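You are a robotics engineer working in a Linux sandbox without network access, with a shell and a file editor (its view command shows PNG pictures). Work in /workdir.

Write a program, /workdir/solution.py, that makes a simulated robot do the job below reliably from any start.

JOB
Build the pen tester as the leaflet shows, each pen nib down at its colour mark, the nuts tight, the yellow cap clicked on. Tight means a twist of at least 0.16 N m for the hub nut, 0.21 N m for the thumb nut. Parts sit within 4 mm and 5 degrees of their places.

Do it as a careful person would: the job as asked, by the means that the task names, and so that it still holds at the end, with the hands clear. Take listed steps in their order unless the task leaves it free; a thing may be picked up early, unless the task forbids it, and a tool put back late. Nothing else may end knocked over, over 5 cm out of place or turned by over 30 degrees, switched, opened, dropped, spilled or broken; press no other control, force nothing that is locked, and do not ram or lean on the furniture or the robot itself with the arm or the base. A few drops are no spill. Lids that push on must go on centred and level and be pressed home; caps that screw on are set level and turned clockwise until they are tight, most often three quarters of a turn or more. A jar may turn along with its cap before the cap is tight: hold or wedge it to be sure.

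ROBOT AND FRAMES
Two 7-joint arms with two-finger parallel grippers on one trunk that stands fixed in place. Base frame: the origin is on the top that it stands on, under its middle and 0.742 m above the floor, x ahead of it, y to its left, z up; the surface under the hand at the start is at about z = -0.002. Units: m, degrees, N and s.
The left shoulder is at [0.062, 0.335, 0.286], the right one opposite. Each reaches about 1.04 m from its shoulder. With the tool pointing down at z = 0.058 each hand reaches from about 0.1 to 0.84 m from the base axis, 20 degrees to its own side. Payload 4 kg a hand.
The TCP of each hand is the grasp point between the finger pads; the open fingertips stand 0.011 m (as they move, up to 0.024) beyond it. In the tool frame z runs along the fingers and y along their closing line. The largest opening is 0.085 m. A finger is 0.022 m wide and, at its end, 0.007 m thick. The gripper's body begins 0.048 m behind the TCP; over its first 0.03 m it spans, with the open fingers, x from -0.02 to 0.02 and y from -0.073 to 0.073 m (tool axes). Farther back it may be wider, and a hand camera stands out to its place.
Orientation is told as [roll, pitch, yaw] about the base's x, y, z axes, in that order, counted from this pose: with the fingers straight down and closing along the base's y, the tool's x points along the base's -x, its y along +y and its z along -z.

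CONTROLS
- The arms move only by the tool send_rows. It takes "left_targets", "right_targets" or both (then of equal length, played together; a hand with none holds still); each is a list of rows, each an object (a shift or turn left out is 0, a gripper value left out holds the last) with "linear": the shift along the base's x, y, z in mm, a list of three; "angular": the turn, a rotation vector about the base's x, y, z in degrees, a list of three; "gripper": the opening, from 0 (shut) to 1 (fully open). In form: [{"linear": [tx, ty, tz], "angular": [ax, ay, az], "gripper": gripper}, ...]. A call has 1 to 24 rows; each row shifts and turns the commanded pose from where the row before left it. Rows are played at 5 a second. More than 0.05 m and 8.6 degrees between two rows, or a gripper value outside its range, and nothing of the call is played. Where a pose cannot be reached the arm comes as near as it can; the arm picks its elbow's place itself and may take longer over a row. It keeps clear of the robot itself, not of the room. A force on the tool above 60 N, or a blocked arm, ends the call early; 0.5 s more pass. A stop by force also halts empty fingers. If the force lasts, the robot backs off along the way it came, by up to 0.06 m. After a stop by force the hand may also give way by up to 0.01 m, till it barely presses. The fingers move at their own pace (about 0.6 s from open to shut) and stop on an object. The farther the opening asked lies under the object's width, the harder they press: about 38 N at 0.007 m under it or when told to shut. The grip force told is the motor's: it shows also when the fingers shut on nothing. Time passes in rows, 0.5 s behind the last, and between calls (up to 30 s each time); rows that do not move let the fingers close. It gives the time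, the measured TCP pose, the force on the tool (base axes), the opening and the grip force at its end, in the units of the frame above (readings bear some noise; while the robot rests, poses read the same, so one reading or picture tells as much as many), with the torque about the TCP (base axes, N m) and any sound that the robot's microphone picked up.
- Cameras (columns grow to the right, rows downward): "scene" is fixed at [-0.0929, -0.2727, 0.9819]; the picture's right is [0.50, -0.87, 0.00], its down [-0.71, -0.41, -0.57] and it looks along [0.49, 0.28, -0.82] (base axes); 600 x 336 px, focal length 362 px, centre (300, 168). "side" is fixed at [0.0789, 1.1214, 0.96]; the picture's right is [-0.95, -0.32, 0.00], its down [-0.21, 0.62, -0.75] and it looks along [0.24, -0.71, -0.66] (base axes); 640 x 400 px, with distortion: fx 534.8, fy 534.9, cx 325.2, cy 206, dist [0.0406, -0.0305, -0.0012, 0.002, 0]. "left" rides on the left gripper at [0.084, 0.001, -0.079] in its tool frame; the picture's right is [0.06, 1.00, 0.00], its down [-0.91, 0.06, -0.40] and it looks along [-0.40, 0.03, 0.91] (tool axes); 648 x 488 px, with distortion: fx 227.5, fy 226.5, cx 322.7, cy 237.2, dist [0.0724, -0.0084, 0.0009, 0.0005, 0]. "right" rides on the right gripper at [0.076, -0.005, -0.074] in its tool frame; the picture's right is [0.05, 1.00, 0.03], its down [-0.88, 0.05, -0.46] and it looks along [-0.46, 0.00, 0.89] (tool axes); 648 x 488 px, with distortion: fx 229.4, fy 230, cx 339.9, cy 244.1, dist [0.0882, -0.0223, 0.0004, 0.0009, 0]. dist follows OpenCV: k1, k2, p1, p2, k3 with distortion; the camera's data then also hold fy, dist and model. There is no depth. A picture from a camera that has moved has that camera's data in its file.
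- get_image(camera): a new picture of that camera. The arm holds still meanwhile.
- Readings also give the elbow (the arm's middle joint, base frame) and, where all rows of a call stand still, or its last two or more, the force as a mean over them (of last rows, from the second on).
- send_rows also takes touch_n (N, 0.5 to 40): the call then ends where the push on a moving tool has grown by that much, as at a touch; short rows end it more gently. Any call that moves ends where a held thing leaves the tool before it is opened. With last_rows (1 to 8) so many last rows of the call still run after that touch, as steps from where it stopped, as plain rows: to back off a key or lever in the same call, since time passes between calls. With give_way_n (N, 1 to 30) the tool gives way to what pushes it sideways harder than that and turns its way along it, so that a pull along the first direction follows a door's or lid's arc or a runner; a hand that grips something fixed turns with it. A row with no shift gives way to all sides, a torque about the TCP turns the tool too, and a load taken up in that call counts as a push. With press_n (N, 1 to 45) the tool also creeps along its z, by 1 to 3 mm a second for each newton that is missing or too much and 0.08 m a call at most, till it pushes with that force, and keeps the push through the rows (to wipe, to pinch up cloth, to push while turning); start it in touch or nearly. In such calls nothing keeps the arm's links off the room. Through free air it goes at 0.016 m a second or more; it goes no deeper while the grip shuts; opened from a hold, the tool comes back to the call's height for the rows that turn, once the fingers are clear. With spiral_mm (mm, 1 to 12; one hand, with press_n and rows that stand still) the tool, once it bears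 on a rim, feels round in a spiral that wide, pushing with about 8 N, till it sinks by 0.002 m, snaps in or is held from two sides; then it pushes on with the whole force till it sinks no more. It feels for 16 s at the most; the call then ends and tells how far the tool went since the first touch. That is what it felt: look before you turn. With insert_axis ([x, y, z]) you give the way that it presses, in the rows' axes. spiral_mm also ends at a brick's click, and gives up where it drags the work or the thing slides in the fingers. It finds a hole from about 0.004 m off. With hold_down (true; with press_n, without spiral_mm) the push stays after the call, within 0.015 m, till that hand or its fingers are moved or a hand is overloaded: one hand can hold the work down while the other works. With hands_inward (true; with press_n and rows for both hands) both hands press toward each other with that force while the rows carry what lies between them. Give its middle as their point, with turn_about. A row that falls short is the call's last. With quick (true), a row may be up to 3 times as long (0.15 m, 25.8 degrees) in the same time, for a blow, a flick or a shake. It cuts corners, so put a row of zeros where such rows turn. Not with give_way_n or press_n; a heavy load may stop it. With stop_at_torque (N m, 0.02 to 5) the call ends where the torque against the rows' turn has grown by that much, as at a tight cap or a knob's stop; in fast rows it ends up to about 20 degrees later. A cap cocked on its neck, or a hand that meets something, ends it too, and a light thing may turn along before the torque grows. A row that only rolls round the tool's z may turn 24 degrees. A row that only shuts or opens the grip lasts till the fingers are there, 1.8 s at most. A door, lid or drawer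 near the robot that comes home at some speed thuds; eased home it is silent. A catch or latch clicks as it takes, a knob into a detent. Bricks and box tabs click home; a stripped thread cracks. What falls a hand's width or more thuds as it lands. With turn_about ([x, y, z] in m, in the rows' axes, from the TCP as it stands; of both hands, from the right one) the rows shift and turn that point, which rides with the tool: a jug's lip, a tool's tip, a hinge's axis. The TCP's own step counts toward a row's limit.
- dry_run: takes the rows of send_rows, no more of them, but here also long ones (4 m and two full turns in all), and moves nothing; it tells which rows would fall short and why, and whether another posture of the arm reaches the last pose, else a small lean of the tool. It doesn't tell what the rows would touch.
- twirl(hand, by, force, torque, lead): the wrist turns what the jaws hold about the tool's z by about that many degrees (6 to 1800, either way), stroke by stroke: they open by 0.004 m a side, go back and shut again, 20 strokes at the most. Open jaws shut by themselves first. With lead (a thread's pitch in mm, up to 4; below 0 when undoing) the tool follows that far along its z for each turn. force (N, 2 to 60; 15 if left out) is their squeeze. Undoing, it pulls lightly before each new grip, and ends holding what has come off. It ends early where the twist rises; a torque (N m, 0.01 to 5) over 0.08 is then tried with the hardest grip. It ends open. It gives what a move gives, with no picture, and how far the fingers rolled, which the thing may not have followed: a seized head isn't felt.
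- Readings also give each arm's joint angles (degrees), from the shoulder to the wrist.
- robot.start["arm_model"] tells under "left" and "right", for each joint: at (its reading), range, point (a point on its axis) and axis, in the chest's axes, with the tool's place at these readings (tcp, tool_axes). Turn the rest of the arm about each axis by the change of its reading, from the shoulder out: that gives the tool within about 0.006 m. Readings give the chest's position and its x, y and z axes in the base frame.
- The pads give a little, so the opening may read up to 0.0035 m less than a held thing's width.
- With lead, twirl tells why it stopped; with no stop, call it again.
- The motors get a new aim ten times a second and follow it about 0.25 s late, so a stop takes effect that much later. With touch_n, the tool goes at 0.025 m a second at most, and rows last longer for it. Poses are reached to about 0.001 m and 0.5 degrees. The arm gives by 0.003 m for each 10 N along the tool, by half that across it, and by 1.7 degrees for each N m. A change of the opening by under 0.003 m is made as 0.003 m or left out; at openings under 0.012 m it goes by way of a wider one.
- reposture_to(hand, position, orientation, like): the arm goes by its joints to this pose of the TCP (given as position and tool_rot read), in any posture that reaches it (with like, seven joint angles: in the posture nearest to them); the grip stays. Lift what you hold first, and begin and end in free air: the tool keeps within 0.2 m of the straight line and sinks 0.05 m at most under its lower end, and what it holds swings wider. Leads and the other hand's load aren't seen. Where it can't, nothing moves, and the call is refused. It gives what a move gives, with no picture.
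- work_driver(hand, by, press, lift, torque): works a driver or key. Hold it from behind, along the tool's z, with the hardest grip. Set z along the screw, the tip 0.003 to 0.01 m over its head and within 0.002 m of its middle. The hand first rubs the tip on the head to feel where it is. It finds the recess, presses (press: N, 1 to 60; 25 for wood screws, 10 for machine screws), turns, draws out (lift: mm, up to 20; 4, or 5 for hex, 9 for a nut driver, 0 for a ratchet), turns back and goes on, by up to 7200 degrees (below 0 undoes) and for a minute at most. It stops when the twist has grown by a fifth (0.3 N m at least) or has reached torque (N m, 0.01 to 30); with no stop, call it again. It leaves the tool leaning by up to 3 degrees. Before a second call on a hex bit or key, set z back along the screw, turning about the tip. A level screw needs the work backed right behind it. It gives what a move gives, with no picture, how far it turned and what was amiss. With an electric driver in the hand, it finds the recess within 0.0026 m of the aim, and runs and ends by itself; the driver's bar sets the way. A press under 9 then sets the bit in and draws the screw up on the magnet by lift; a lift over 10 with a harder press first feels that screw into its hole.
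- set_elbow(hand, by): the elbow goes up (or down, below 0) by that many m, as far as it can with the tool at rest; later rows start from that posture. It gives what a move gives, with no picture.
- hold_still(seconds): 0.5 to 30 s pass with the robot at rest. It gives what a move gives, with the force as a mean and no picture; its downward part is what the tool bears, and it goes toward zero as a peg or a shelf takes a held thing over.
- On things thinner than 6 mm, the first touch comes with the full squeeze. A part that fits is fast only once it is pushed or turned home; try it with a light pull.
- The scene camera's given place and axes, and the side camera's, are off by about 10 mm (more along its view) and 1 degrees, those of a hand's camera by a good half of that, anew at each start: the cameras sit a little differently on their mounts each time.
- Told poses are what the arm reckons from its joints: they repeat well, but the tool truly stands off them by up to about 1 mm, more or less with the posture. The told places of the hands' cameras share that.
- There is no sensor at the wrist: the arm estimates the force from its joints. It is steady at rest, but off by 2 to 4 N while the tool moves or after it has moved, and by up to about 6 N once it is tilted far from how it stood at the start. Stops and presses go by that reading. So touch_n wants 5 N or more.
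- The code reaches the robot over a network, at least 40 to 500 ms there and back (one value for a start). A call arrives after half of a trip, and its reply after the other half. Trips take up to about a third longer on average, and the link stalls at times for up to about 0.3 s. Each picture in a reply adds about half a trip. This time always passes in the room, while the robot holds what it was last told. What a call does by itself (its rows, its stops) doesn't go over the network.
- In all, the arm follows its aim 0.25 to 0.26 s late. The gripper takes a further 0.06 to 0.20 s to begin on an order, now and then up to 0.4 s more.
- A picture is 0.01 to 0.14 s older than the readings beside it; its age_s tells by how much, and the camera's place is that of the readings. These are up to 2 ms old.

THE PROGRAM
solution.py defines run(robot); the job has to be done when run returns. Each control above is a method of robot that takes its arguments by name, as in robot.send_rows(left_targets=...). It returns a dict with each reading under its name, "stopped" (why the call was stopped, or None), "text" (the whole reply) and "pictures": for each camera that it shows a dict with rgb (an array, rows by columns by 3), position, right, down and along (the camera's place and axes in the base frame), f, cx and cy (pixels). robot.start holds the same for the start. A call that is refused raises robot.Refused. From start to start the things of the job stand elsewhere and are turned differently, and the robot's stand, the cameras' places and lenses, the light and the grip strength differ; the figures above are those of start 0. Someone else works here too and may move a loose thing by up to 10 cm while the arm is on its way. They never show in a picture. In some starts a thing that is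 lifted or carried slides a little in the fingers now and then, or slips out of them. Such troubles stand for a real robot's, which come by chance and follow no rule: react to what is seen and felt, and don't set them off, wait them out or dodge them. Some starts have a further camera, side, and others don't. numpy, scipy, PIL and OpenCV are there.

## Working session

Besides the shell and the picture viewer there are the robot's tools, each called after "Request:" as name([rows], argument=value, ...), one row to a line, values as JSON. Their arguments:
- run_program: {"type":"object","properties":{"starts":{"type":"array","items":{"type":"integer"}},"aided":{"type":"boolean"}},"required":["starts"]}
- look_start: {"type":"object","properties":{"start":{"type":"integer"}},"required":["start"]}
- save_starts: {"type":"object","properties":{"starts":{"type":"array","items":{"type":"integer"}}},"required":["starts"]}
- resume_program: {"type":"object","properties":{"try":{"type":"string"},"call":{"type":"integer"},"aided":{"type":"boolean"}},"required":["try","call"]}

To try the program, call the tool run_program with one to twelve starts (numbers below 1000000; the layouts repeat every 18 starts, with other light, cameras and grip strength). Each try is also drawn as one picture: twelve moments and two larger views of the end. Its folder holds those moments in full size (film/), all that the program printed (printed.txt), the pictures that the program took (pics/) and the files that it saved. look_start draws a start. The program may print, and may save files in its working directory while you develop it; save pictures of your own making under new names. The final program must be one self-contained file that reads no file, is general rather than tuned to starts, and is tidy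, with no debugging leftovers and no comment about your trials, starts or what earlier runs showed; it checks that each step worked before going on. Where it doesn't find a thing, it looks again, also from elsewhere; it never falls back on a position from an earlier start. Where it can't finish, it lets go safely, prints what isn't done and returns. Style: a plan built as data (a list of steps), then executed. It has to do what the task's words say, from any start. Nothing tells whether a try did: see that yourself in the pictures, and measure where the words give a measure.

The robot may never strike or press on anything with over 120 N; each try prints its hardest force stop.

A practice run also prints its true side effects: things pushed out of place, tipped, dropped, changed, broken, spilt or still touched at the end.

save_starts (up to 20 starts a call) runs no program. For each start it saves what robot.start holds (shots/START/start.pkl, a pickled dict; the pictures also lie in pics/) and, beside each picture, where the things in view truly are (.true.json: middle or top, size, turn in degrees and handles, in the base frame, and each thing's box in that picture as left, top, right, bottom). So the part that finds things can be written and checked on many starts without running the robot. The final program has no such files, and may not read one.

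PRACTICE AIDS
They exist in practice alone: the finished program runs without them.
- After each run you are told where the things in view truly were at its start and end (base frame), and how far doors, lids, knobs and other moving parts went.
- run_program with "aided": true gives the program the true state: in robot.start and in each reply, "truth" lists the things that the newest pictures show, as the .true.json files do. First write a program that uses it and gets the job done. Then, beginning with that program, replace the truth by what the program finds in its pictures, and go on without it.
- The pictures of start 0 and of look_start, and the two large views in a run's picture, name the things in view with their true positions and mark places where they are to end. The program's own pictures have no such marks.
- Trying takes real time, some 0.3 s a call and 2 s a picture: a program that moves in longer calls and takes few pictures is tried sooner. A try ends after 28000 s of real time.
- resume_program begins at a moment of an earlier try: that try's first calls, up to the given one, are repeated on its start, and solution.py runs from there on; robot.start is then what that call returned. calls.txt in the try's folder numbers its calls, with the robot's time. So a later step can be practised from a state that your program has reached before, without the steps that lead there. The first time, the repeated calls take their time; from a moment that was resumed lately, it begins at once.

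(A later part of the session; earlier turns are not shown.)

```bash
cd /workdir && cat src/35_part.py src/40_bench.py src/50_crew.py src/dev.py
```

```text
# ---------------------------------------------------------------------------
# Parts
# ---------------------------------------------------------------------------

def colour_is(tones, colour):
    """Which tones are nearer to this colour than to any other."""
    gaps = np.linalg.norm((tones[..., None, :] - np.array(list(COLOURS.values()))) * [0.5, 1, 0.7], axis=-1)
    return gaps.argmin(-1) == list(COLOURS).index(colour)


class Part:
    """A part of the kit. `top` is the middle of its top face and its z axis points out of that face."""

    def __init__(self, kind, scale, top, axes, colour=None):
        self.kind, self.scale, self.shape = kind, scale, KINDS[kind]
        self.top, self.axes = np.array(top, float), np.array(axes, float)
        self.colour = colour or self.shape.colour
        radii, ends = scale * np.array(self.shape.body).T
        self.sections = list(zip(radii, [0.0, *ends], ends))
        self.radius, self.height = radii[0], ends[-1]

    def put(self, top, axes):
        return Part(self.kind, self.scale, top, axes, self.colour)

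    def moved(self, shift, turn=(0.0, 0.0, 0.0)):
        return self.put(self.top + shift, cv2.Rodrigues(np.array(turn, float))[0] @ self.axes)

    def below(self, depth):
        return self.top - depth * self.axes[:, 2]

    @property
    def middle(self):
        return self.below(self.height / 2)

    @property
    def lean(self):
        return math.degrees(math.acos(np.clip(self.axes[2, 2], -1, 1)))

    @property
    def lies(self):
        return 30 < self.lean < 150

    def solids(self, margin=0.0):
        if self.kind == "bridge":
            half = np.array([BRIDGE_LENGTH * self.scale / 2, self.radius, self.height / 2])
            return [Solid(self.middle, half + margin, 0, self.axes)]
        return [Solid(self.below((a + b) / 2), (0, 0, (b - a) / 2 + margin), radius + margin, self.axes)
                for radius, a, b in self.sections]

    def balls(self):
        """Balls [x, y, z, radius] along the part's edges."""
        if self.kind == "bridge":
            points = rectangle(self.middle, self.axes, BRIDGE_LENGTH * self.scale - 0.01, 2 * self.radius - 0.01)[0]
            return np.column_stack([points, np.full(len(points), self.height / 2)])[::3]
        points = np.concatenate([circle(self.below(depth), radius - 0.003, self.axes, 4 + int(radius / 0.004))[0]
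                                 for radius, a, b in self.sections for depth in np.arange(b - 0.003, a, -0.02)])
        return np.column_stack([points, np.full(len(points), 0.003)])

    def face(self, upper=True):
        """The edges on its top or its bottom face."""
        centre = self.below(0.0 if upper else self.height)
        if self.kind == "bridge":
            holes = [circle(centre + x * self.scale * self.axes[:, 0], radius * self.scale, self.axes, 24)
                     for x, radius in BRIDGE_HOLES]
            return joined([rectangle(centre, self.axes, BRIDGE_LENGTH * self.scale, 2 * self.radius), *holes])
        return joined(circle(centre, radius * self.scale, self.axes, count)
                      for radius, count in zip(self.shape.top if upper else self.shape.bottom, (48, 32)))

    def sides(self, eye):
        """The edges of its round body: each section's two flanks as seen from the eye, and its rims."""
        edges, axis = [], self.axes[:, 2]
        toward = eye - self.top - axis * ((eye - self.top) @ axis)
        for radius, a, b in self.sections:
            near = min(0.95, radius / max(np.linalg.norm(toward), 1e-6))
            for side in (-1, 1):
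                out = radius * (near * unit(toward) + side * math.sqrt(1 - near ** 2) * np.cross(axis, unit(toward)))
                edges.append(segment(self.below(a) + out, self.below(b) + out, 2 + int((b - a) / 0.002)))
            if b < self.height:
                edges.append(circle(self.below(b), radius, self.axes, 32))
        return joined(edges)

    def outline(self, eye, whole):
        """Edges to look for: those of the whole part, or just the clear ones on its upper side."""
        if whole and self.kind not in ("bridge", "plate"):
            return joined([self.face(True), self.face(False), self.sides(eye)])
        if self.kind == "plate":
            radius, depth, _ = self.sections[1]
            return joined([self.face(True), circle(self.below(depth), radius, self.axes, 96)])
        return self.face(self.axes[2, 2] > 0)

    def skin(self):
        """Points of its surface that show its colour."""
        radius, _, end = self.sections[0]
        if self.kind == "bridge":
            return rectangle(self.top, self.axes, BRIDGE_LENGTH * self.scale - 0.01, 2 * radius - 0.01)[0]
        rings = [(radius, share * end) for share in (0.15, 0.3, 0.45, 0.85)]
        if self.kind != "pen":
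            rings += [(0.88 * radius, 0.0), (0.88 * self.sections[-1][0], self.height)]
        return np.concatenate([circle(self.below(depth), r, self.axes, 16)[0] for r, depth in rings])

    def in_sight(self, view, whole, solids=()):
        points, tangents = self.outline(view.eye, whole)
        free = ~hidden(view.eye, points, [*solids, *self.solids(-0.0004)])
        return points[free], tangents[free]

    def best_views(self, views, solids=(), count=3):
        """The nearest views that have it in plain sight."""
        spots = self.middle + 0.5 * (self.skin() - self.middle) if self.lies else self.face(self.lean < 90)[0][::4]
        good = [view for view in sorted(views, key=lambda view: np.linalg.norm(view.eye - self.middle))
                if view.shows(spots).mean() > 0.6]
        return list(itertools.islice((v for v in good if hidden(v.eye, spots, solids).mean() < 0.4), count))

    def nudged(self, views, reach, step, solids=()):
        """The edge score and the part at the level shift within `reach` that suits the pictures best."""
        shifts = Grid((0, 0), (reach, reach), step).cells(0.0).reshape(-1, 3)
        score = np.zeros(len(shifts))
        for view in views:
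            points, tangents = self.in_sight(view, self.lies, solids)
            if len(points) > 8:
                score += view.edge_score(points[::2] + shifts[:, None], tangents[::2]) / len(views)
        return score.max(), self.moved(shifts[score.argmax()])

    def fitted(self, views, spread, frame=np.eye(3), whole=None, solids=(), reaches=(3, 2, 1.5, 1)):
        """The part laid onto the pictures' edges; `spread` limits its shifts and turns along the frame's axes."""
        whole = self.lies if whole is None else whole
        change, quality = fit_outline(
            views, lambda p, eye: self.moved(frame @ p[:3], frame @ p[3:]).outline(eye, whole),
            np.zeros(6), np.maximum(spread, 1e-7), reaches, [*solids, *self.solids(-0.0004)])
        return self.moved(frame @ change[:3], frame @ change[3:]), quality

    def likeness(self, view, solids=()):
        """How surely the picture shows this part just here, from about 0 to 1."""
        points, tangents = self.in_sight(view, self.lies, solids)
        skin = self.skin()
        skin = skin[view.shows(skin) & ~hidden(view.eye, skin, [*solids, *self.solids(-0.0004)])]
        if len(points) < 8 or len(skin) < 4:
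            return 0.0
        return view.edge_score(points, tangents) * min(1.0, 2 * colour_is(view.tones(skin), self.colour).mean())
# ---------------------------------------------------------------------------
# The workplace
# ---------------------------------------------------------------------------

def largest_patch(mask, least_width):
    mask = cv2.morphologyEx(mask.astype(np.uint8), cv2.MORPH_OPEN,
                            cv2.getStructuringElement(cv2.MORPH_ELLIPSE, (least_width, least_width)))
    count, labels, sizes, _ = cv2.connectedComponentsWithStats(mask)
    return labels == (1 + sizes[1:, cv2.CC_STAT_AREA].argmax() if count > 1 else 1)


def like_table(tones):
    return (np.abs(tones[..., 1]) < 0.1) & (np.abs(tones[..., 2] - 0.05) < 0.14) & (tones[..., 0] != 0)


class Bench:
    """What is known of the table, the tester's base, the leaflet and the parts."""

    def __init__(self, views):
        spots = calibrate(views)
        balance(views)
        self.find_base(views)
        self.leaflet = self.find_leaflet(views, spots)
        if (self.leaflet[0].centre - self.origin) @ self.axes[:, 1] < 0:
            self.axes = self.axes @ turned(180)
        self.table = self.find_table(views)
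        self.rack, self.loose, self.built = [], [], []

    def at(self, x, y, z=0.0):
        """A point given in the kit's nominal measures from the middle of the base's top."""
        return self.origin + self.axes @ [x, y, z] * self.scale

    @property
    def level(self):
        return self.origin[2] - BASE_SIZE[2] * self.scale

    def find_base(self, views):
        grid = Grid((0.35, 0), (0.5, 0.9), 0.004)
        blueness = -grid.tones(views, BASE_SIZE[2])[..., 1:].sum(-1)
        cells = grid.cells(BASE_SIZE[2])[largest_patch(blueness > 0.75 * cv2.blur(blueness, (31, 31)).max(), 17)]
        (x, y), (length, width), yaw = cv2.minAreaRect(cells[:, :2].astype(np.float32))
        guess = [x, y, BASE_SIZE[2] - 0.005, yaw + 90 * (length < width), (length + width + 0.006) / BASE_SIZE[:2].sum()]
        found, quality = fit_outline(views, lambda p, eye: rectangle(p[:3], turned(p[3]), *BASE_SIZE[:2] * p[4]),
                                     guess, [0.005, 0.005, 0.005, 2, 0.02], (5, 3, 2, 1.5))
        if quality < 0.2 or abs(found[4] - 1) > 0.15:
            raise Setback("the tester's base was not found")
        self.origin, self.axes, self.scale = found[:3], turned(found[3]), found[4]

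    def find_leaflet(self, views, spots):
        """The leaflet with its stand, from the sloping plane that its printed spots lie in."""
        spots = spots[spots[:, 2] > self.level + 0.02]
        if len(spots) < 20:
            raise Setback("the leaflet was not found")
        a, b, c = np.random.default_rng(0).choice(spots, (3, 300))
        normals = unit(np.cross(b - a, c - a))
        near = np.abs(np.einsum("pij,pj->pi", spots - a[:, None], normals)) < 0.004
        spots = spots[near[np.argmax(near.sum(1) * (np.abs(np.abs(normals[:, 2]) - 0.5) < 0.35))]]
        middle = np.median(spots, 0)
        normal = np.linalg.svd(spots - spots.mean(0), full_matrices=False)[2][2]
        normal *= np.sign(normal[2])
        middle += normal * ((spots.mean(0) - middle) @ normal)
        across = unit(np.cross(UP, normal))
        axes = np.column_stack([across, np.cross(normal, across), normal])
        foot = middle - axes[:, 1] * (middle[2] - self.level) / axes[2, 1]
        offsets = np.arange(-0.5, 0.5, 0.004)
        strip = foot + offsets[:, None, None] * across + np.linspace(0.01, 0.05, 6)[:, None] * axes[:, 1]
        votes = sum((view.shows(strip) * (1 - 2 * like_table(view.tones(strip)))).sum(1) for view in views)
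        total = np.cumsum(np.where(votes > 0, 1, -4))
        half = len(offsets) // 2
        left, right = offsets[total[:half].argmin()], offsets[half + total[half:].argmax()] + 0.004
        length = (right - left) / math.sqrt(2) + 0.01
        if not 0.2 < length < 0.45:
            raise Setback("the leaflet's outline is unclear")
        return [Solid(foot + axes @ [(left + right) / 2, length / 2, -depth * length / 2],
                      ((right - left) / 2, share * length / 2, depth * length / 2), 0, axes)
                for share, depth in ((1.0, 0.2), (0.75, 0.5), (0.4, 0.85))]

    def find_table(self, views):
        grid = Grid(self.origin, (1.2, 0.8), 0.005, self.axes)
        bare = largest_patch(like_table(grid.tones(views, self.level)), 5)
        ends = [np.flatnonzero(bare.sum(axis) > 0.2 * bare.sum(axis).max())[[0, -1]] for axis in (0, 1)]
        low, high = grid.points(*ends, self.level - 0.5)
        return Solid((low + high) / 2, (high - low) @ self.axes / 2 + 0.5 * UP, 0, self.axes)

    def pins(self):
        return [Solid.rod(self.at(x, y), self.at(x, y, z), 0.0045 * self.scale) for x, y, z in PINS.values()]

    def fixtures(self):
        """All that stays where it is. Walls are taken to stand behind the table and near its ends."""
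        (length, depth, _), centre = self.table.half, self.table.centre
        walls = [Solid(centre + self.axes @ place, (1, 1, 2), 0, self.axes)
                 for place in ((0, depth + 1.005, 0), (length + 1.2, 0, 0), (-length - 1.2, 0, 0))]
        base = [Solid(self.at(0, 0, -BASE_SIZE[2] / 2), BASE_SIZE * self.scale / 2, 0, self.axes),
                Solid(self.at(0, 0, -BASE_SIZE[2]), (BASE_SIZE[0] * self.scale / 2 + 0.024, 0.012, 0.007), 0, self.axes)]
        return walls + base + self.pins() + self.leaflet + self.rack + stand_solids()

    def solids(self, *left_out):
        return self.fixtures() + [solid for part in self.loose + self.built if part not in left_out
                                  for solid in part.solids()]

    def ground(self, height=0.0):
        return Solid((0, 0, self.level + height - 1), (3, 3, 1))

    def free_cells(self, step=0.04):
        """Places on the table that no fixture covers and that an arm may reach."""
        cells = Grid(self.table.centre, self.table.half[:2], step, self.axes).cells(self.level + 0.015).reshape(-1, 3)
        reach = np.min([np.linalg.norm((cells - shoulder)[:, :2], axis=1) for shoulder in SHOULDER.values()], 0)
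        return cells[(self.table.distance(cells - 0.1 * UP) < -0.01) & (reach < 0.82)
                     & (np.min([solid.distance(cells) for solid in self.fixtures()], 0) > 0.012)]
# ---------------------------------------------------------------------------
# Both arms at the bench: getting about and looking
# ---------------------------------------------------------------------------

def effort(arm, poses):
    """Roughly the seconds that the arm needs to get to each pose."""
    here = posture(arm.hand, arm.pose)[0]
    return np.abs(posture(arm.hand, poses)[0] - here).max(-1) / 40


class Crew:
    """The two arms. One works while the other waits out of its way."""

    def __init__(self, robot):
        self.arms = sorted((Arm(robot, hand) for hand in SIDE), key=lambda arm: SIDE[arm.hand] * arm.pose[1])
        self.active, self.bench, self.surveyed = None, None, False

    def other(self, arm):
        return self.arms[arm is self.arms[0]]

    def body(self, arm):
        _, elbow, wrist, _ = posture(arm.hand, arm.pose)
        return [Solid.rod(SHOULDER[arm.hand], elbow, 0.07), Solid.rod(elbow, wrist, 0.07),
                Solid.rod(backed(arm.pose, 0.37)[:3], backed(arm.pose, -0.03)[:3], 0.11)]

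    def room(self, *left_out):
        """What an arm keeps away from; till the parts are found, all that is lower than a standing pen."""
        return self.bench.solids(*left_out) + [self.bench.ground(0.0 if self.surveyed else 0.16)]

    def use(self, arm):
        """Make room for this arm by drawing the other one back to its own side."""
        idle = self.other(arm)
        if self.active is not arm:
            twist = np.clip(to_polar(idle.hand, idle.pose)[3], -100, 100)
            rests = from_polar(idle.hand, [(SIDE[idle.hand] * out, radius, 0.37, turn, 0)
                                           for out in (75, 100, 50, 125, 25, 0, -20)
                                           for turn in (twist, 0) for radius in (0.25, 0.22)])
            self.travel(idle, rests[self.gaps(idle, rests, idle.balls(), self.room()) > 0.045])
        self.active = arm

    def gaps(self, arm, poses, balls, solids):
        """The clearance at each pose, or -1 where the joints cannot take it."""
        gaps = np.full(len(poses), -1.0)
        able = posture(arm.hand, poses)[3] > 0
        if able.any():
            gaps[able] = clearance(*arm_balls(arm.hand, poses[able], balls), solids)
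        return gaps

    def travel(self, arm, goals, opening=None):
        """Go to the first of these poses that has a clear route."""
        solids = self.room() + self.body(self.other(arm))
        balls = arm.balls() if opening is None else np.concatenate([arm.balls(), hand_balls(opening)])
        for goal in goals[:6]:
            route = find_route(arm.hand, arm.pose, goal, balls, solids)
            if route is not None:
                return arm.follow(route, solids, opening)
        raise Setback("there is no clear way for the arm")

    def look_round(self, station):
        """Pictures from high up near the robot, while each hand turns and nods on the spot."""
        def pose(arm, twist, tilt):
            centre = station * np.array([1, SIDE[arm.hand], 1])
            return pose_for(centre, [0, 0, -0.15], wrap(bearing(centre - SHOULDER[arm.hand]) + 180 + twist), tilt)

        views, ends = [], {}
        for arm in self.arms:
            if arm.pose[2] < 0.35:
                arm.line(shifted(arm.pose, (0.36 - arm.pose[2]) * UP), 0.03)
            twist = to_polar(arm.hand, arm.pose)[3]
            ends[arm] = math.copysign(140, twist)
            stops = np.array([to_polar(arm.hand, on) for on in np.linspace(arm.pose, pose(arm, ends[arm], 0), 5)])
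            stops[:, 3] = np.linspace(twist, ends[arm], 5)
            arm.follow(swing(arm.hand, stops), [])
        for arm in self.arms:
            views.append(arm.picture())
            for twist, tilt in zip(np.linspace(ends[arm], -ends[arm], 7)[1:], (24, -12, 24, -12, 24, 0)):
                arm.follow(swing(arm.hand, [to_polar(arm.hand, p) for p in (arm.pose, pose(arm, twist, tilt))]), [])
                views.append(arm.picture())
        return views

    def look_at(self, point, distance, side=UP, earlier=()):
        """A picture of the point from about that far and that side, from elsewhere than the earlier views."""
        yaws, tilts = (a.ravel() for a in np.meshgrid(np.arange(0, 360, 15), (-30, -15, 0, 15, 30, 45)))
        poses = np.concatenate([pose_for(point, CAMERA + far * distance * turned(0, off)[:, 2], yaws, tilts)
                                for off in (5, -15) for far in (1.0, 1.3)])
        eyes = poses[:, :3] + tool_axes(poses) @ CAMERA
        cost = 8 * np.linalg.norm(unit(eyes - point) - unit(side), axis=1) + 20 * np.linalg.norm(eyes - point, axis=1)
        for view in earlier:
            cost += 60 * np.maximum(0, 0.35 * distance - np.linalg.norm(eyes - view.eye, axis=1))
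        cost += 20 * hidden(eyes, point, [s for s in self.bench.solids() if s.distance(point) > 0.002])
        costs = np.array([np.where(self.gaps(arm, poses, arm.balls(), self.room()) > 0.035,
                                   cost + effort(arm, poses) + 6 * (arm is not self.active), np.inf)
                          for arm in self.arms])
        best = costs.min(1).argmin()
        if np.isinf(costs[best].min()):
            raise Setback("no hand gets a view of that place")
        self.use(self.arms[best])
        order = np.argsort(costs[best])[:np.isfinite(costs[best]).sum()]
        self.travel(self.active, poses[order[::3]], FULL_OPENING)
        return self.active.picture()

    def tour(self, cells, distance, times=2):
        """Yield pictures until each of the cells has been seen from close by so many times."""
        seen, views = np.zeros(len(cells)), []
        near = np.linalg.norm(cells[:, None] - cells, axis=-1) < 0.6 * distance
        while (seen < times).any():
            gain = near @ np.maximum(times - seen, 0) * (seen < times)
            place = (self.active or self.arms[0]).pose[:3]
            target = np.argmax(np.sqrt(gain) / (0.2 + np.linalg.norm((cells - place)[:, :2], axis=1)) ** 1.5)
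            try:
                views.append(self.look_at(cells[target], distance, earlier=views))
            except Setback:
                seen += np.linalg.norm(cells - cells[target], axis=1) < 0.08
                continue
            view = views[-1]
            seen += ((view.shows(cells) & ~hidden(view.eye, cells, self.bench.solids())
                      & (np.linalg.norm(cells - view.eye, axis=1) < 1.5 * distance))
                     | (np.linalg.norm(cells - cells[target], axis=1) < 0.06))
            yield view


# ----- development harness (not part of the final program) -----
import pickle, time, traceback, zlib
np.set_printoptions(suppress=True, precision=4, linewidth=220)
import builtins
_LOG=[]
def print(*a,**k):
    if not _LOG: _LOG.append(open('log.txt','w'))
    builtins.print(*a,file=_LOG[0],flush=True)
class Recorder:
    def __init__(s, robot):
        s.robot=robot; s.start=robot.start; s.Refused=robot.Refused; s.log=[('start',{},robot.start)]; s.truth=robot.start.get('truth'); s.n=0; s.t=0
    def __getattr__(s,name):
        if name.startswith('__'): raise AttributeError(name)
        def f(**k):
            s.n+=1
            try: r=getattr(s.robot,name)(**k)
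            except s.Refused as e:
                s.log.append((name,k,str(e))); print(f'  #{s.n} {name} REFUSED {e}'); raise
            s.log.append((name,k,r))
            if name=='get_image': s.truth=r.get('truth'); print(f'  #{s.n} pic {k["camera"]}')
            elif name=='dry_run': print(f'  #{s.n} dry {r["text"][:200]}')
            else:
                h=k.get('hand') or ('left' if 'left_targets' in k else 'right'); s.t=r['t']
                rows=k.get(h+'_targets',[])
                d=np.sum([x.get('linear',[0,0,0]) for x in rows],0) if rows else ''
                o={a:b for a,b in k.items() if not a.endswith('targets') and a not in('hand','like','position','orientation')}
                g=[round(x['gripper']*85,1) for x in rows if 'gripper' in x][:1]
                extra=[l for l in r['text'].split('\n') if not l.startswith(('t:','left','right','chest'))]
                print(f"  #{s.n} t{r['t']} {h[0]} {name if name!='send_rows' else len(rows)} {np.round(d,1) if rows else ''} {g or ''} {o or ''} -> {r[h+'_position']} {r[h+'_tool_rot']} F{r[h+'_wrist_force']} M{r[h+'_moment'][2]} w{r[h+'_grip_width']} g{r[h+'_finger_force']} q{np.round(r[h+'_joint angles']).astype(int).tolist()} {extra or ''}")
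            return r
        return f
_run=run
def run(robot):
    global REC
    REC=Recorder(robot); t=time.time(); c=time.process_time()
    try: _run(REC)
    except Exception: print(traceback.format_exc()); builtins.print(traceback.format_exc()[-600:])
    finally:
        pickle.dump(REC.log,open('log.pkl','wb')); builtins.print('real',round(time.time()-t),'cpu',round(time.process_time()-c))
```

```bash
cd /workdir && cat lib.py fake.py mont.py tr.py exp/e9.py exp/e10.py; cat exp/e8.py
```

```text
import glob,pickle,sys,time,types
for _f in sorted(glob.glob('/workdir/src/[0-9]*.py')): exec(compile(open(_f).read(),_f,'exec'))
np.set_printoptions(suppress=True,precision=4,linewidth=200)
from mont import mont
def plane(v,o,a,b,ra,rb,res,grid=0.01):
    A=np.arange(ra[0],ra[1],res);B=np.arange(rb[1],rb[0],-res)
    P=np.array(o)+A[None,:,None]*np.array(a)+B[:,None,None]*np.array(b)
    uv=v.project(P).astype(np.float32)
    im=cv2.remap(v.rgb[:,:,::-1].copy(),uv[...,0],uv[...,1],cv2.INTER_CUBIC)
    im=(255*(im/255.)**0.7).astype(np.uint8); o=im.copy()
    for g in np.arange(np.ceil(ra[0]/grid),ra[1]/grid):
        x=int(round((g*grid-ra[0])/res)); cv2.line(o,(x,0),(x,9999),(0,255,255))
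        if g%2==0: cv2.putText(im,str(int(round(g*grid*1000))),(x-8,10),0,0.35,(0,0,255))
    for g in np.arange(np.ceil(rb[0]/grid),rb[1]/grid):
        x=int(round((rb[1]-g*grid)/res)); cv2.line(o,(0,x),(9999,x),(0,255,255)); cv2.putText(im,str(int(round(g*grid*1000))),(0,x+3),0,0.35,(0,0,255))
    return cv2.addWeighted(im,0.85,o,0.15,0)
def elev(v,xy,ra,rb,res,grid=0.01):
    d=np.array([xy[0],xy[1],0])-v.eye; d[2]=0; d=unit(d)
    return plane(v,[xy[0],xy[1],0],np.cross(d,[0,0,1]),[0,0,1],ra,rb,res,grid)
def crop(v,P,half=40,z=4,pts=None):
    c=v.project(np.array(P,float)); M=np.array([[z,0,half*z-c[0]*z],[0,z,half*z-c[1]*z]])
    im=cv2.warpAffine(v.rgb[:,:,::-1].copy(),M,(int(2*half*z),)*2,flags=cv2.INTER_CUBIC)
    if pts is not None:
        for u,s in zip((v.project(pts)-c+half)*z,v.shows(pts)): cv2.circle(im,(int(round(u[0])),int(round(u[1]))),0,(0,255,0) if s else (0,0,255),1)
    return im
def load4():
    log=pickle.load(open('/workdir/runs/004_start3/log.pkl','rb')); y=pickle.load(open('/workdir/exp/fix4.pkl','rb'))
    tt={h:np.zeros(3,np.float32) for h in SIDE}; fix={'left':y[:6],'right':y[6:12]}
    V=[View(l[2],types.SimpleNamespace(hand=l[0],camera_fix=fix[l[0]],table_tone=tt[l[0]],position=l[3],axes=Rotation.from_euler('xyz',l[4],degrees=True).as_matrix()@TOOL_DOWN,opening=0.085)) for l in log]
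    for v,d in zip(V,y[14:].reshape(-1,3)): v.told_eye+=d
    return V
def loadlog(d,upto=None):
    log=pickle.load(open(f'/workdir/runs/{d}/log.pkl','rb'))
    arms={h:Arm(types.SimpleNamespace(start=log[0][2]),h) for h in SIDE}; V=[]
    for i,(n,k,r) in enumerate(log[:upto]):
        if n=='get_image':
            if k['camera'] in SIDE: V.append(View(r['pictures'][k['camera']],arms[k['camera']])); V[-1].n=i; V[-1].truth=r.get('truth')
        elif isinstance(r,dict) and 'left_position' in r:
            for a in arms.values(): a.reply=r
    return V
"""Kinematic stand-in for planning checks: replays pictures by nearest pose."""
from lib import *
class Fake:
    class Refused(Exception): pass
    def __init__(s,d):
        s.log=pickle.load(open(f'/workdir/runs/{d}/log.pkl','rb')); s.start=s.log[0][2]; s.s=dict(s.start); s.t=0; s.pics=[l for l in s.log if l[0]=='get_image']; s.np=0
    def upd(s,h):
        r=s.s[h+'_tool_rot']; q,e,_,sl=posture(h,np.array([*s.s[h+'_position'],r[2],r[1]])); s.s[h+'_joint angles']=q; s.s[h+'_elbow']=e; s.s['stopped']=None; s.s['t']=s.t
    def send_rows(s,**k):
        for h in SIDE:
            for r in k.get(h+'_targets',[]):
                assert np.linalg.norm(r.get('linear',[0]))<=50
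                s.s[h+'_position']=np.array(s.s[h+'_position'])+np.array(r.get('linear',[0,0,0]))/1000
                s.s[h+'_tool_rot']=(Rotation.from_rotvec(r.get('angular',[0,0,0]),degrees=True)*Rotation.from_euler('xyz',s.s[h+'_tool_rot'],degrees=True)).as_euler('xyz',degrees=True)
                if 'gripper' in r: s.s[h+'_grip_width']=r['gripper']*.085
                s.t+=.2
            s.upd(h)
        s.t+=.8; return dict(s.s)
    def get_image(s,camera):
        s.np+=1
        if s.np<=14: return s.pics[s.np-1][2]
        a=Arm(types.SimpleNamespace(start=s.start),camera); b=Arm(types.SimpleNamespace(start=s.s),camera); p=dict(s.start['pictures'][camera]); R=b.axes@a.axes.T
        p['position']=b.position+R@(p['position']-a.position)
        for n in('right','down','along'): p[n]=R@p[n]
        return {'pictures':{camera:p}}
if __name__=='__main__':
  for d in ['011_start18','011_start20','011_start34']:
    f=Fake(d); c=Crew(f); c.look_round([0.29,0.17,0.51]); b=c.bench=Bench(loadlog(d)); t=time.time(); print(d,f.t)
    print(' '.join(f"{v.hand[0]}{v.eye[0]:.2f},{v.eye[1]:.2f},{c.active.pose[4]:.0f}@{f.t:.0f}" for v in c.tour(b.free_cells(),0.33)),time.time()-t)
import sys,cv2,numpy as np
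def mont(files,out,cols=3,s=1.0,label=True):
    ims=[cv2.imread(f) if isinstance(f,str) else f for f in files]
    ims=[cv2.resize(i,None,fx=s,fy=s,interpolation=cv2.INTER_CUBIC if s>1 else cv2.INTER_AREA) for i in ims]
    H=max(i.shape[0] for i in ims);W=max(i.shape[1] for i in ims)
    rows=(len(ims)+cols-1)//cols
    o=np.zeros((H*rows,W*min(cols,len(ims)),3),np.uint8)
    for k,i in enumerate(ims):
        if label and isinstance(files[k],str): cv2.putText(i,files[k].split('/')[-1][:-4],(4,i.shape[0]-6),0,0.5,(0,255,255),1)
        o[k//cols*H:k//cols*H+i.shape[0],k%cols*W:k%cols*W+i.shape[1]]=i
    cv2.imwrite(out,o)
if __name__=='__main__':
    mont(sys.argv[3:],'/workdir/view/m.png',int(sys.argv[1]),float(sys.argv[2]))
import json,glob,numpy as np
def truth(i):
    seen={}
    for f in sorted(glob.glob(f'shots/{i}/pics/*.true.json')):
        d=json.load(open(f))
        for t in d['things']:
            seen[(t['name'],tuple(t['centre']))]=t
    return [t for k,t in sorted(seen.items())]
if __name__=='__main__':
  import pickle
  for i in range(18):
    T=truth(i); s=pickle.load(open(f'shots/{i}/start.pkl','rb'))
    sc=[t['size'][0] for t in T if t['name']=='pen bridge']
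    print('==',i,sc,T[0]['foot_top_z'][0],list(s['pictures']),s['left_position'],s['left_tool_rot'],s['right_position'],s['right_tool_rot'])
    print('   ',s['left_joint angles'],s['right_joint angles'])
    print('   ','; '.join(f"{t['name'].split()[-1]} {t['centre'][0]:.2f},{t['centre'][1]:.2f}"+(f" T{t['tilt']}" if t['tilt']>2 else '')+(f" Y{t['yaw']}" if 'bridge' in t['name'] else '') for t in T))
def run(robot):
    arms=sorted((Arm(robot,h) for h in SIDE),key=lambda a:abs(a.pose[1]))
    def pose(a,twist,tilt):
        st=np.array([0.29,0.17*SIDE[a.hand],0.51])
        return pose_for(st,[0,0,-0.15],wrap(bearing(st-SHOULDER[a.hand])+180+twist),tilt)
    way={a:np.sign(to_polar(a.hand,a.pose)[3]) for a in arms}
    for a in arms: a.travel(pose(a,140*way[a],0),stand_solids())
    for a in arms:
        a.picture()
        for tw,tilt in zip(np.linspace(140,-140,7)[1:],(24,-12,24,-12,24,0)):
            a.travel(pose(a,tw*way[a],tilt),stand_solids()); a.picture()
def run(robot):
    c=Crew(robot); V=c.look_round([0.29,0.17,0.51]); b=c.bench=Bench(V)
    for v in c.tour(b.free_cells(),0.33): V.append(v)
    W=[]
    for p in ('left stud','spindle','right stud'):
        W.append(c.look_at(b.at(*PINS[p][:2],0.1),0.17,earlier=W))
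Kind = namedtuple("Kind", "body rings grip_depth")
KINDS = {
    "bearing": Kind(((0.018, 0.012),), (0.018, 0.0061), 0.009),
    "wheel": Kind(((0.020, 0.0265),), (0.0151, 0.0054), 0.018),
    "plate": Kind(((0.016, 0.018), (0.09, 0.024)), (0.0157, 0.0059), 0.015),
    "cap": Kind(((0.009, 0.016),), (0.0078,), 0.012),
    "hub nut": Kind(((0.0162, 0.0135),), (0.016, 0.005), 0.010),
    "pillar": Kind(((0.012, 0.075),), (0.0119, 0.0061), 0.026),
    "bridge": Kind(((0.022, 0.012),), (), 0.010),
    "thumb nut": Kind(((0.015, 0.0135),), (0.0149, 0.005), 0.010),
    "bush": Kind(((0.015, 0.013), (0.011, 0.034)), (0.0146, 0.0099), 0.011),
    "pen": Kind(((0.0078, 0.138),), (0.0079,), 0.026),
    "weight": Kind(((0.014, 0.024),), (0.0131,), 0.018),
}
HOLES = ((-0.125, 0.0059), (-0.078, 0.0119), (-0.040, 0.0119), (0.059, 0.0119), (0.125, 0.0059))
S=1.076; Z=-0.004
class Part:
    def __init__(s,kind,top,yaw=0.):
        s.kind=kind; s.k=KINDS[kind]; s.h=s.k.body[-1][1]*S; s.r=s.k.body[0][0]*S
        s.top=np.array([*top[:2],Z+s.h if len(top)==2 else top[2]]); s.axes=turned(yaw)
    def outline(s,top,axes):
        if s.kind=='bridge': return joined([rectangle(top,axes,0.286*S,0.044*S)]+[circle(top+axes[:,0]*x*S,r*S,axes) for x,r in HOLES])
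        return joined(circle(top,r*S,axes) for r in s.k.rings)
    def solids(s):
        if s.kind=='bridge': return [Solid(s.top-UP*s.h/2,np.array([0.143,0.022,0.006])*S,0,s.axes)]
        o=[];a=0
        for r,b in s.k.body: o.append(Solid(s.top-UP*(a+b)/2*S,(0,0,(b-a)/2*S),r*S)); a=b
        return o
    def balls(s):
        if s.kind=='bridge': return np.array([(x,y,-.006,.007) for x in np.linspace(-.137,.137,15) for y in (-.016,.016)])*S
        if s.kind=='plate': return np.array([(*(heading(a)*.086)[:2],-.021,.004) for a in np.arange(0,360,15.)])*S
        return np.array([(0,0,-z,s.r) for z in np.arange(s.h-s.r,-s.r,-s.r)])
    def fit(s,views,sp,reach=(4,2,1.5,1)):
        f=lambda p,e:s.outline(s.top+p[:3],cv2.Rodrigues(p[3:])[0]@s.axes)
        return fit_outline(views,f,np.zeros(6),sp,reach)
def run(robot):
    arms={h:Arm(robot,h) for h in SIDE}
    arms['left'].camera_fix[:]=[0.0014,0.0042,-0.0117,0.0014,0.004,-0.0038]; arms['right'].camera_fix[:]=[-0.0049,0.0049,-0.0082,-0.0017,0.0014,0.0016]
    B=np.array([0.3272,0.256,Z+0.036*S]); YAW=-92.42; A=turned(YAW)
    at=lambda x,y,z:B+A@np.array([x,y,z])*S
    fixed=stand_solids()+[Solid(at(0,0,-.018),np.array([.15,.1,.018])*S,0,A),Solid((0.4575,0.57,0.027),(.09,.025,.032),0,A),
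        Solid(at(0,0.2+0.083,-.036+.13)+0,(.24,.17,.01),0,A@Rotation.from_euler('x',57,degrees=True).as_matrix())]
    fixed+=[Solid.rod(at(x,y,0),at(x,y,h),.005*S) for x,y,h in((0,0,.048),(-.125,0,.1),(.125,0,.1),(.0862,-.0698,.035))]
    table=Solid((0,0,Z-1),(3,3,1))
    P=Part
    plan=[(P('bearing',(.3909,-.02)),(0,0,.012),.048),(P('wheel',(.3239,.0258)),(.0862,-.0698,.0265),.035),(P('plate',(.2291,.5215)),(0,0,.036),.048),
      (P('cap',(.4765,.1916)),(.0862,-.0698,.0425),.035),(P('hub nut',(.4255,-.2571)),(0,0,.0495),.048),
      (P('pillar',(.288,.064)),(-.125,0,.075),.1),(P('pillar',(.448,.015)),(.125,0,.075),.1),(P('bridge',(.1689,.009),-94.2),(0,0,.087),.1),
      (P('thumb nut',(.2727,-.1495)),(.125,0,.1005),.1),
      (P('bush',(.306,-.228)),(.059,0,.1),.087),(P('bush',(.306,.804)),(-.04,0,.1),.087),(P('bush',(.497,.674)),(-.078,0,.1),.087),
      (P('pen',(.4615,.629,.1497)),(.059,0,.156),.1),(P('pen',(.457,.5112,.1497)),(-.04,0,.156),.1),(P('pen',(.4595,.57,.1497)),(-.078,0,.156),.1),
      (P('weight',(.1635,.2129)),(.059,0,.162),.156),(P('weight',(.055,.6)),(-.04,0,.162),.156)]
    def solids(arm,skip=None,other=True):
        o=fixed+[x for p,_,_ in plan if p is not skip for x in p.solids()]
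        if other:
            b=[a for a in arms.values() if a is not arm][0]; _,e,w,_=posture(b.hand,b.pose)
            o+=[Solid.rod(SHOULDER[b.hand],e,.06),Solid.rod(e,w,.06),Solid.rod(w,backed(b.pose,-.02)[:3],.1)]
        return o
    park={'left':np.array([0.1,0.62,0.33,-95,0.]),'right':np.array([0.1,-0.62,0.33,95,0.])}
    for part,seat,_ in plan[:8]: part.top,part.axes=at(*seat),A
    todo=plan[8:]; fails=0
    while todo:
        item=todo.pop(0); part,seat,entry=item
        print('=====',part.kind,'call',REC.n)
        seat=at(*seat); entry=at(0,0,entry)[2]; w=2*part.r; op=w+0.016
        best=None
        for arm in arms.values():
            yaws=np.arange(0,360,10.) if part.kind!='bridge' else bearing(part.axes[:,0])+np.array([0,180.])
            d=tip_depth(w)-part.k.grip_depth*S
            g=pose_for(part.top,[0,0,d],yaws); sl=posture(arm.hand,g)[3]
            sg=np.minimum(clearance(*arm_balls(arm.hand,g,hand_balls(op)),solids(arm,part,False),.02)*1000,2*sl)+0.01*sl
            p=pose_for(seat,[0,0,d],yaws+(YAW-bearing(part.axes[:,0]))); sl=posture(arm.hand,p)[3]
            sp=np.minimum(clearance(*arm_balls(arm.hand,p,hand_balls(op)),[s for s in solids(arm,part,False) if s.corners()[:,2].max()>seat[2]-part.k.grip_depth*S and np.linalg.norm((s.centre-seat)[:2])>.003],.02)*1000,2*sl)+0.01*sl
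            sc=np.minimum(sg[:,None],sp[None])+0.1*(sg[:,None]+sp[None])-0.002*np.abs(posture(arm.hand,g)[0][:,6,None]-posture(arm.hand,p)[0][None,:,6])
            if part.kind=='bridge': sc-=1000*(1-np.eye(2))
            i,j=np.unravel_index(sc.argmax(),sc.shape)
            if best is None or sc[i,j]>best[0]: best=(sc[i,j],arm,g[i],p[j])
        sc,arm,g,p=best; print('plan',sc,arm.hand,g,p)
        for a in arms.values():
            if a is not arm and np.linalg.norm(a.pose[:3]-park[a.hand][:3])>.01: a.travel(park[a.hand],solids(a))
        try:
            arm.set_opening(op+0.0); arm.travel(backed(g,.05),solids(arm)+[table])
            x,q=part.fit([arm.picture()],[.003,.003,.0001,1e-4,1e-4,.02]); print('pre',x[:3]*1000,np.degrees(x[3:]),q)
            part.top+=x[:3]; part.axes=cv2.Rodrigues(x[3:])[0]@part.axes; g[:3]+=x[:3]
            if part.kind=='bridge': g[3]+=np.degrees(x[5])
            arm.line(g); arm.set_opening(0)
            def inhand(n):
                x,q=part.fit([arm.picture()],[.003,.003,.003,.05,.05,.02]); print(n,'tool',x[:3]@arm.axes*1000,np.degrees(x[3:]@arm.axes),round(q,2)); return x
            x0=inhand('gripped'); print('width',arm.opening,w)
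            t,ax=(part.top-arm.position)@arm.axes,arm.axes.T@part.axes; t[1]=0
            bl=part.balls(); arm.load=np.column_stack([t+bl[:,:3]@ax.T,bl[:,3]])
            arm.line(shifted(g,UP*(.075 if part.kind=='pen' else .03)))
            p=pose_for(seat,t,p[3]); hover=shifted(p,UP*(entry+part.h-seat[2]+.015))
            arm.travel(hover,solids(arm,part)+[table])
            part.top,part.axes=arm.position+arm.axes@t,arm.axes@ax
            inhand('hover')
            print('err',(part.top-seat)*1000)
            arm.line(shifted(p,-UP*.004),step=.005,touch_n=8)
            above=lambda:(arm.position+arm.axes@t-seat)*1000
            print('ABOVE',above())
            if 'nut' in part.kind:
                def turn(by,dz,step,**o):
                    n=math.ceil(abs(by)/step); P=arm.pose+np.linspace(0,1,n+1)[1:,None]*np.array([0,0,dz,by,0]); return arm.play(P,**o)
                arm.pose[4]=0; tw=to_polar(arm.hand,arm.pose)[3]
                arm.set_opening(w+.008); turn(120-tw,0,10)
                for k in range(10):
                    arm.set_opening(w-.003); ok=turn(-240,-.00125*240/360,10,stop_at_torque=.2)
                    if not ok: break
                    arm.set_opening(w+.008); turn(240,0,10)
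                arm.set_opening(w+.008); turn(40,0,10); arm.set_opening(0)
                turn(-24,0,1,stop_at_torque=.35); turn(-24,0,1,stop_at_torque=.35); turn(-24,0,1,stop_at_torque=.5); turn(-24,0,1,stop_at_torque=.7); print('ABOVE',above())
                arm.picture()
            elif part.kind=='cap':
                for f in (15,30,45):
                    r=arm.send([{}]*5,press_n=f); print('ABOVE',above(),list(r))
                    if 'click' in r['text']: break
                arm.resync(); arm.picture()
            elif above()[2]>(6 if part.kind!='weight' else 12):
                arm.picture()
                r=arm.send([{}]*5,press_n=10,spiral_mm=4); print(r['text']); print('ABOVE',above()); arm.resync()
            arm.set_opening(w+.01); arm.line(shifted(arm.pose,UP*.06))
            part.top,part.axes=seat.copy(),A
            x,q=part.fit([arm.picture()],[.0003,.0003,.003,.02,.02,.02]); print('placed',x[:3]*1000,np.degrees(x[3:]),q)
        except Setback as e:
            print('SETBACK',e); 
            fails+=1
            if fails>6: return
            arm.load=np.zeros((0,4)); arm.line(shifted(arm.pose,UP*.1),opening=.085); T=[]
            for c in ('scene','side',arm.hand): robot.get_image(camera=c); T+=REC.truth
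            T=[t for t in T if t['name'].endswith(part.kind) and all(p is part or np.linalg.norm(p.top[:2]-t['centre'][:2])>.006 for p,_,_ in plan)]; print(T[:1])
            if T and T[0]['tilt']<5: part.top=np.array(T[0]['centre'])+UP*part.h/2; part.axes=turned(T[0]['yaw']); todo.insert(0,item)
        arm.load=np.zeros((0,4))
```

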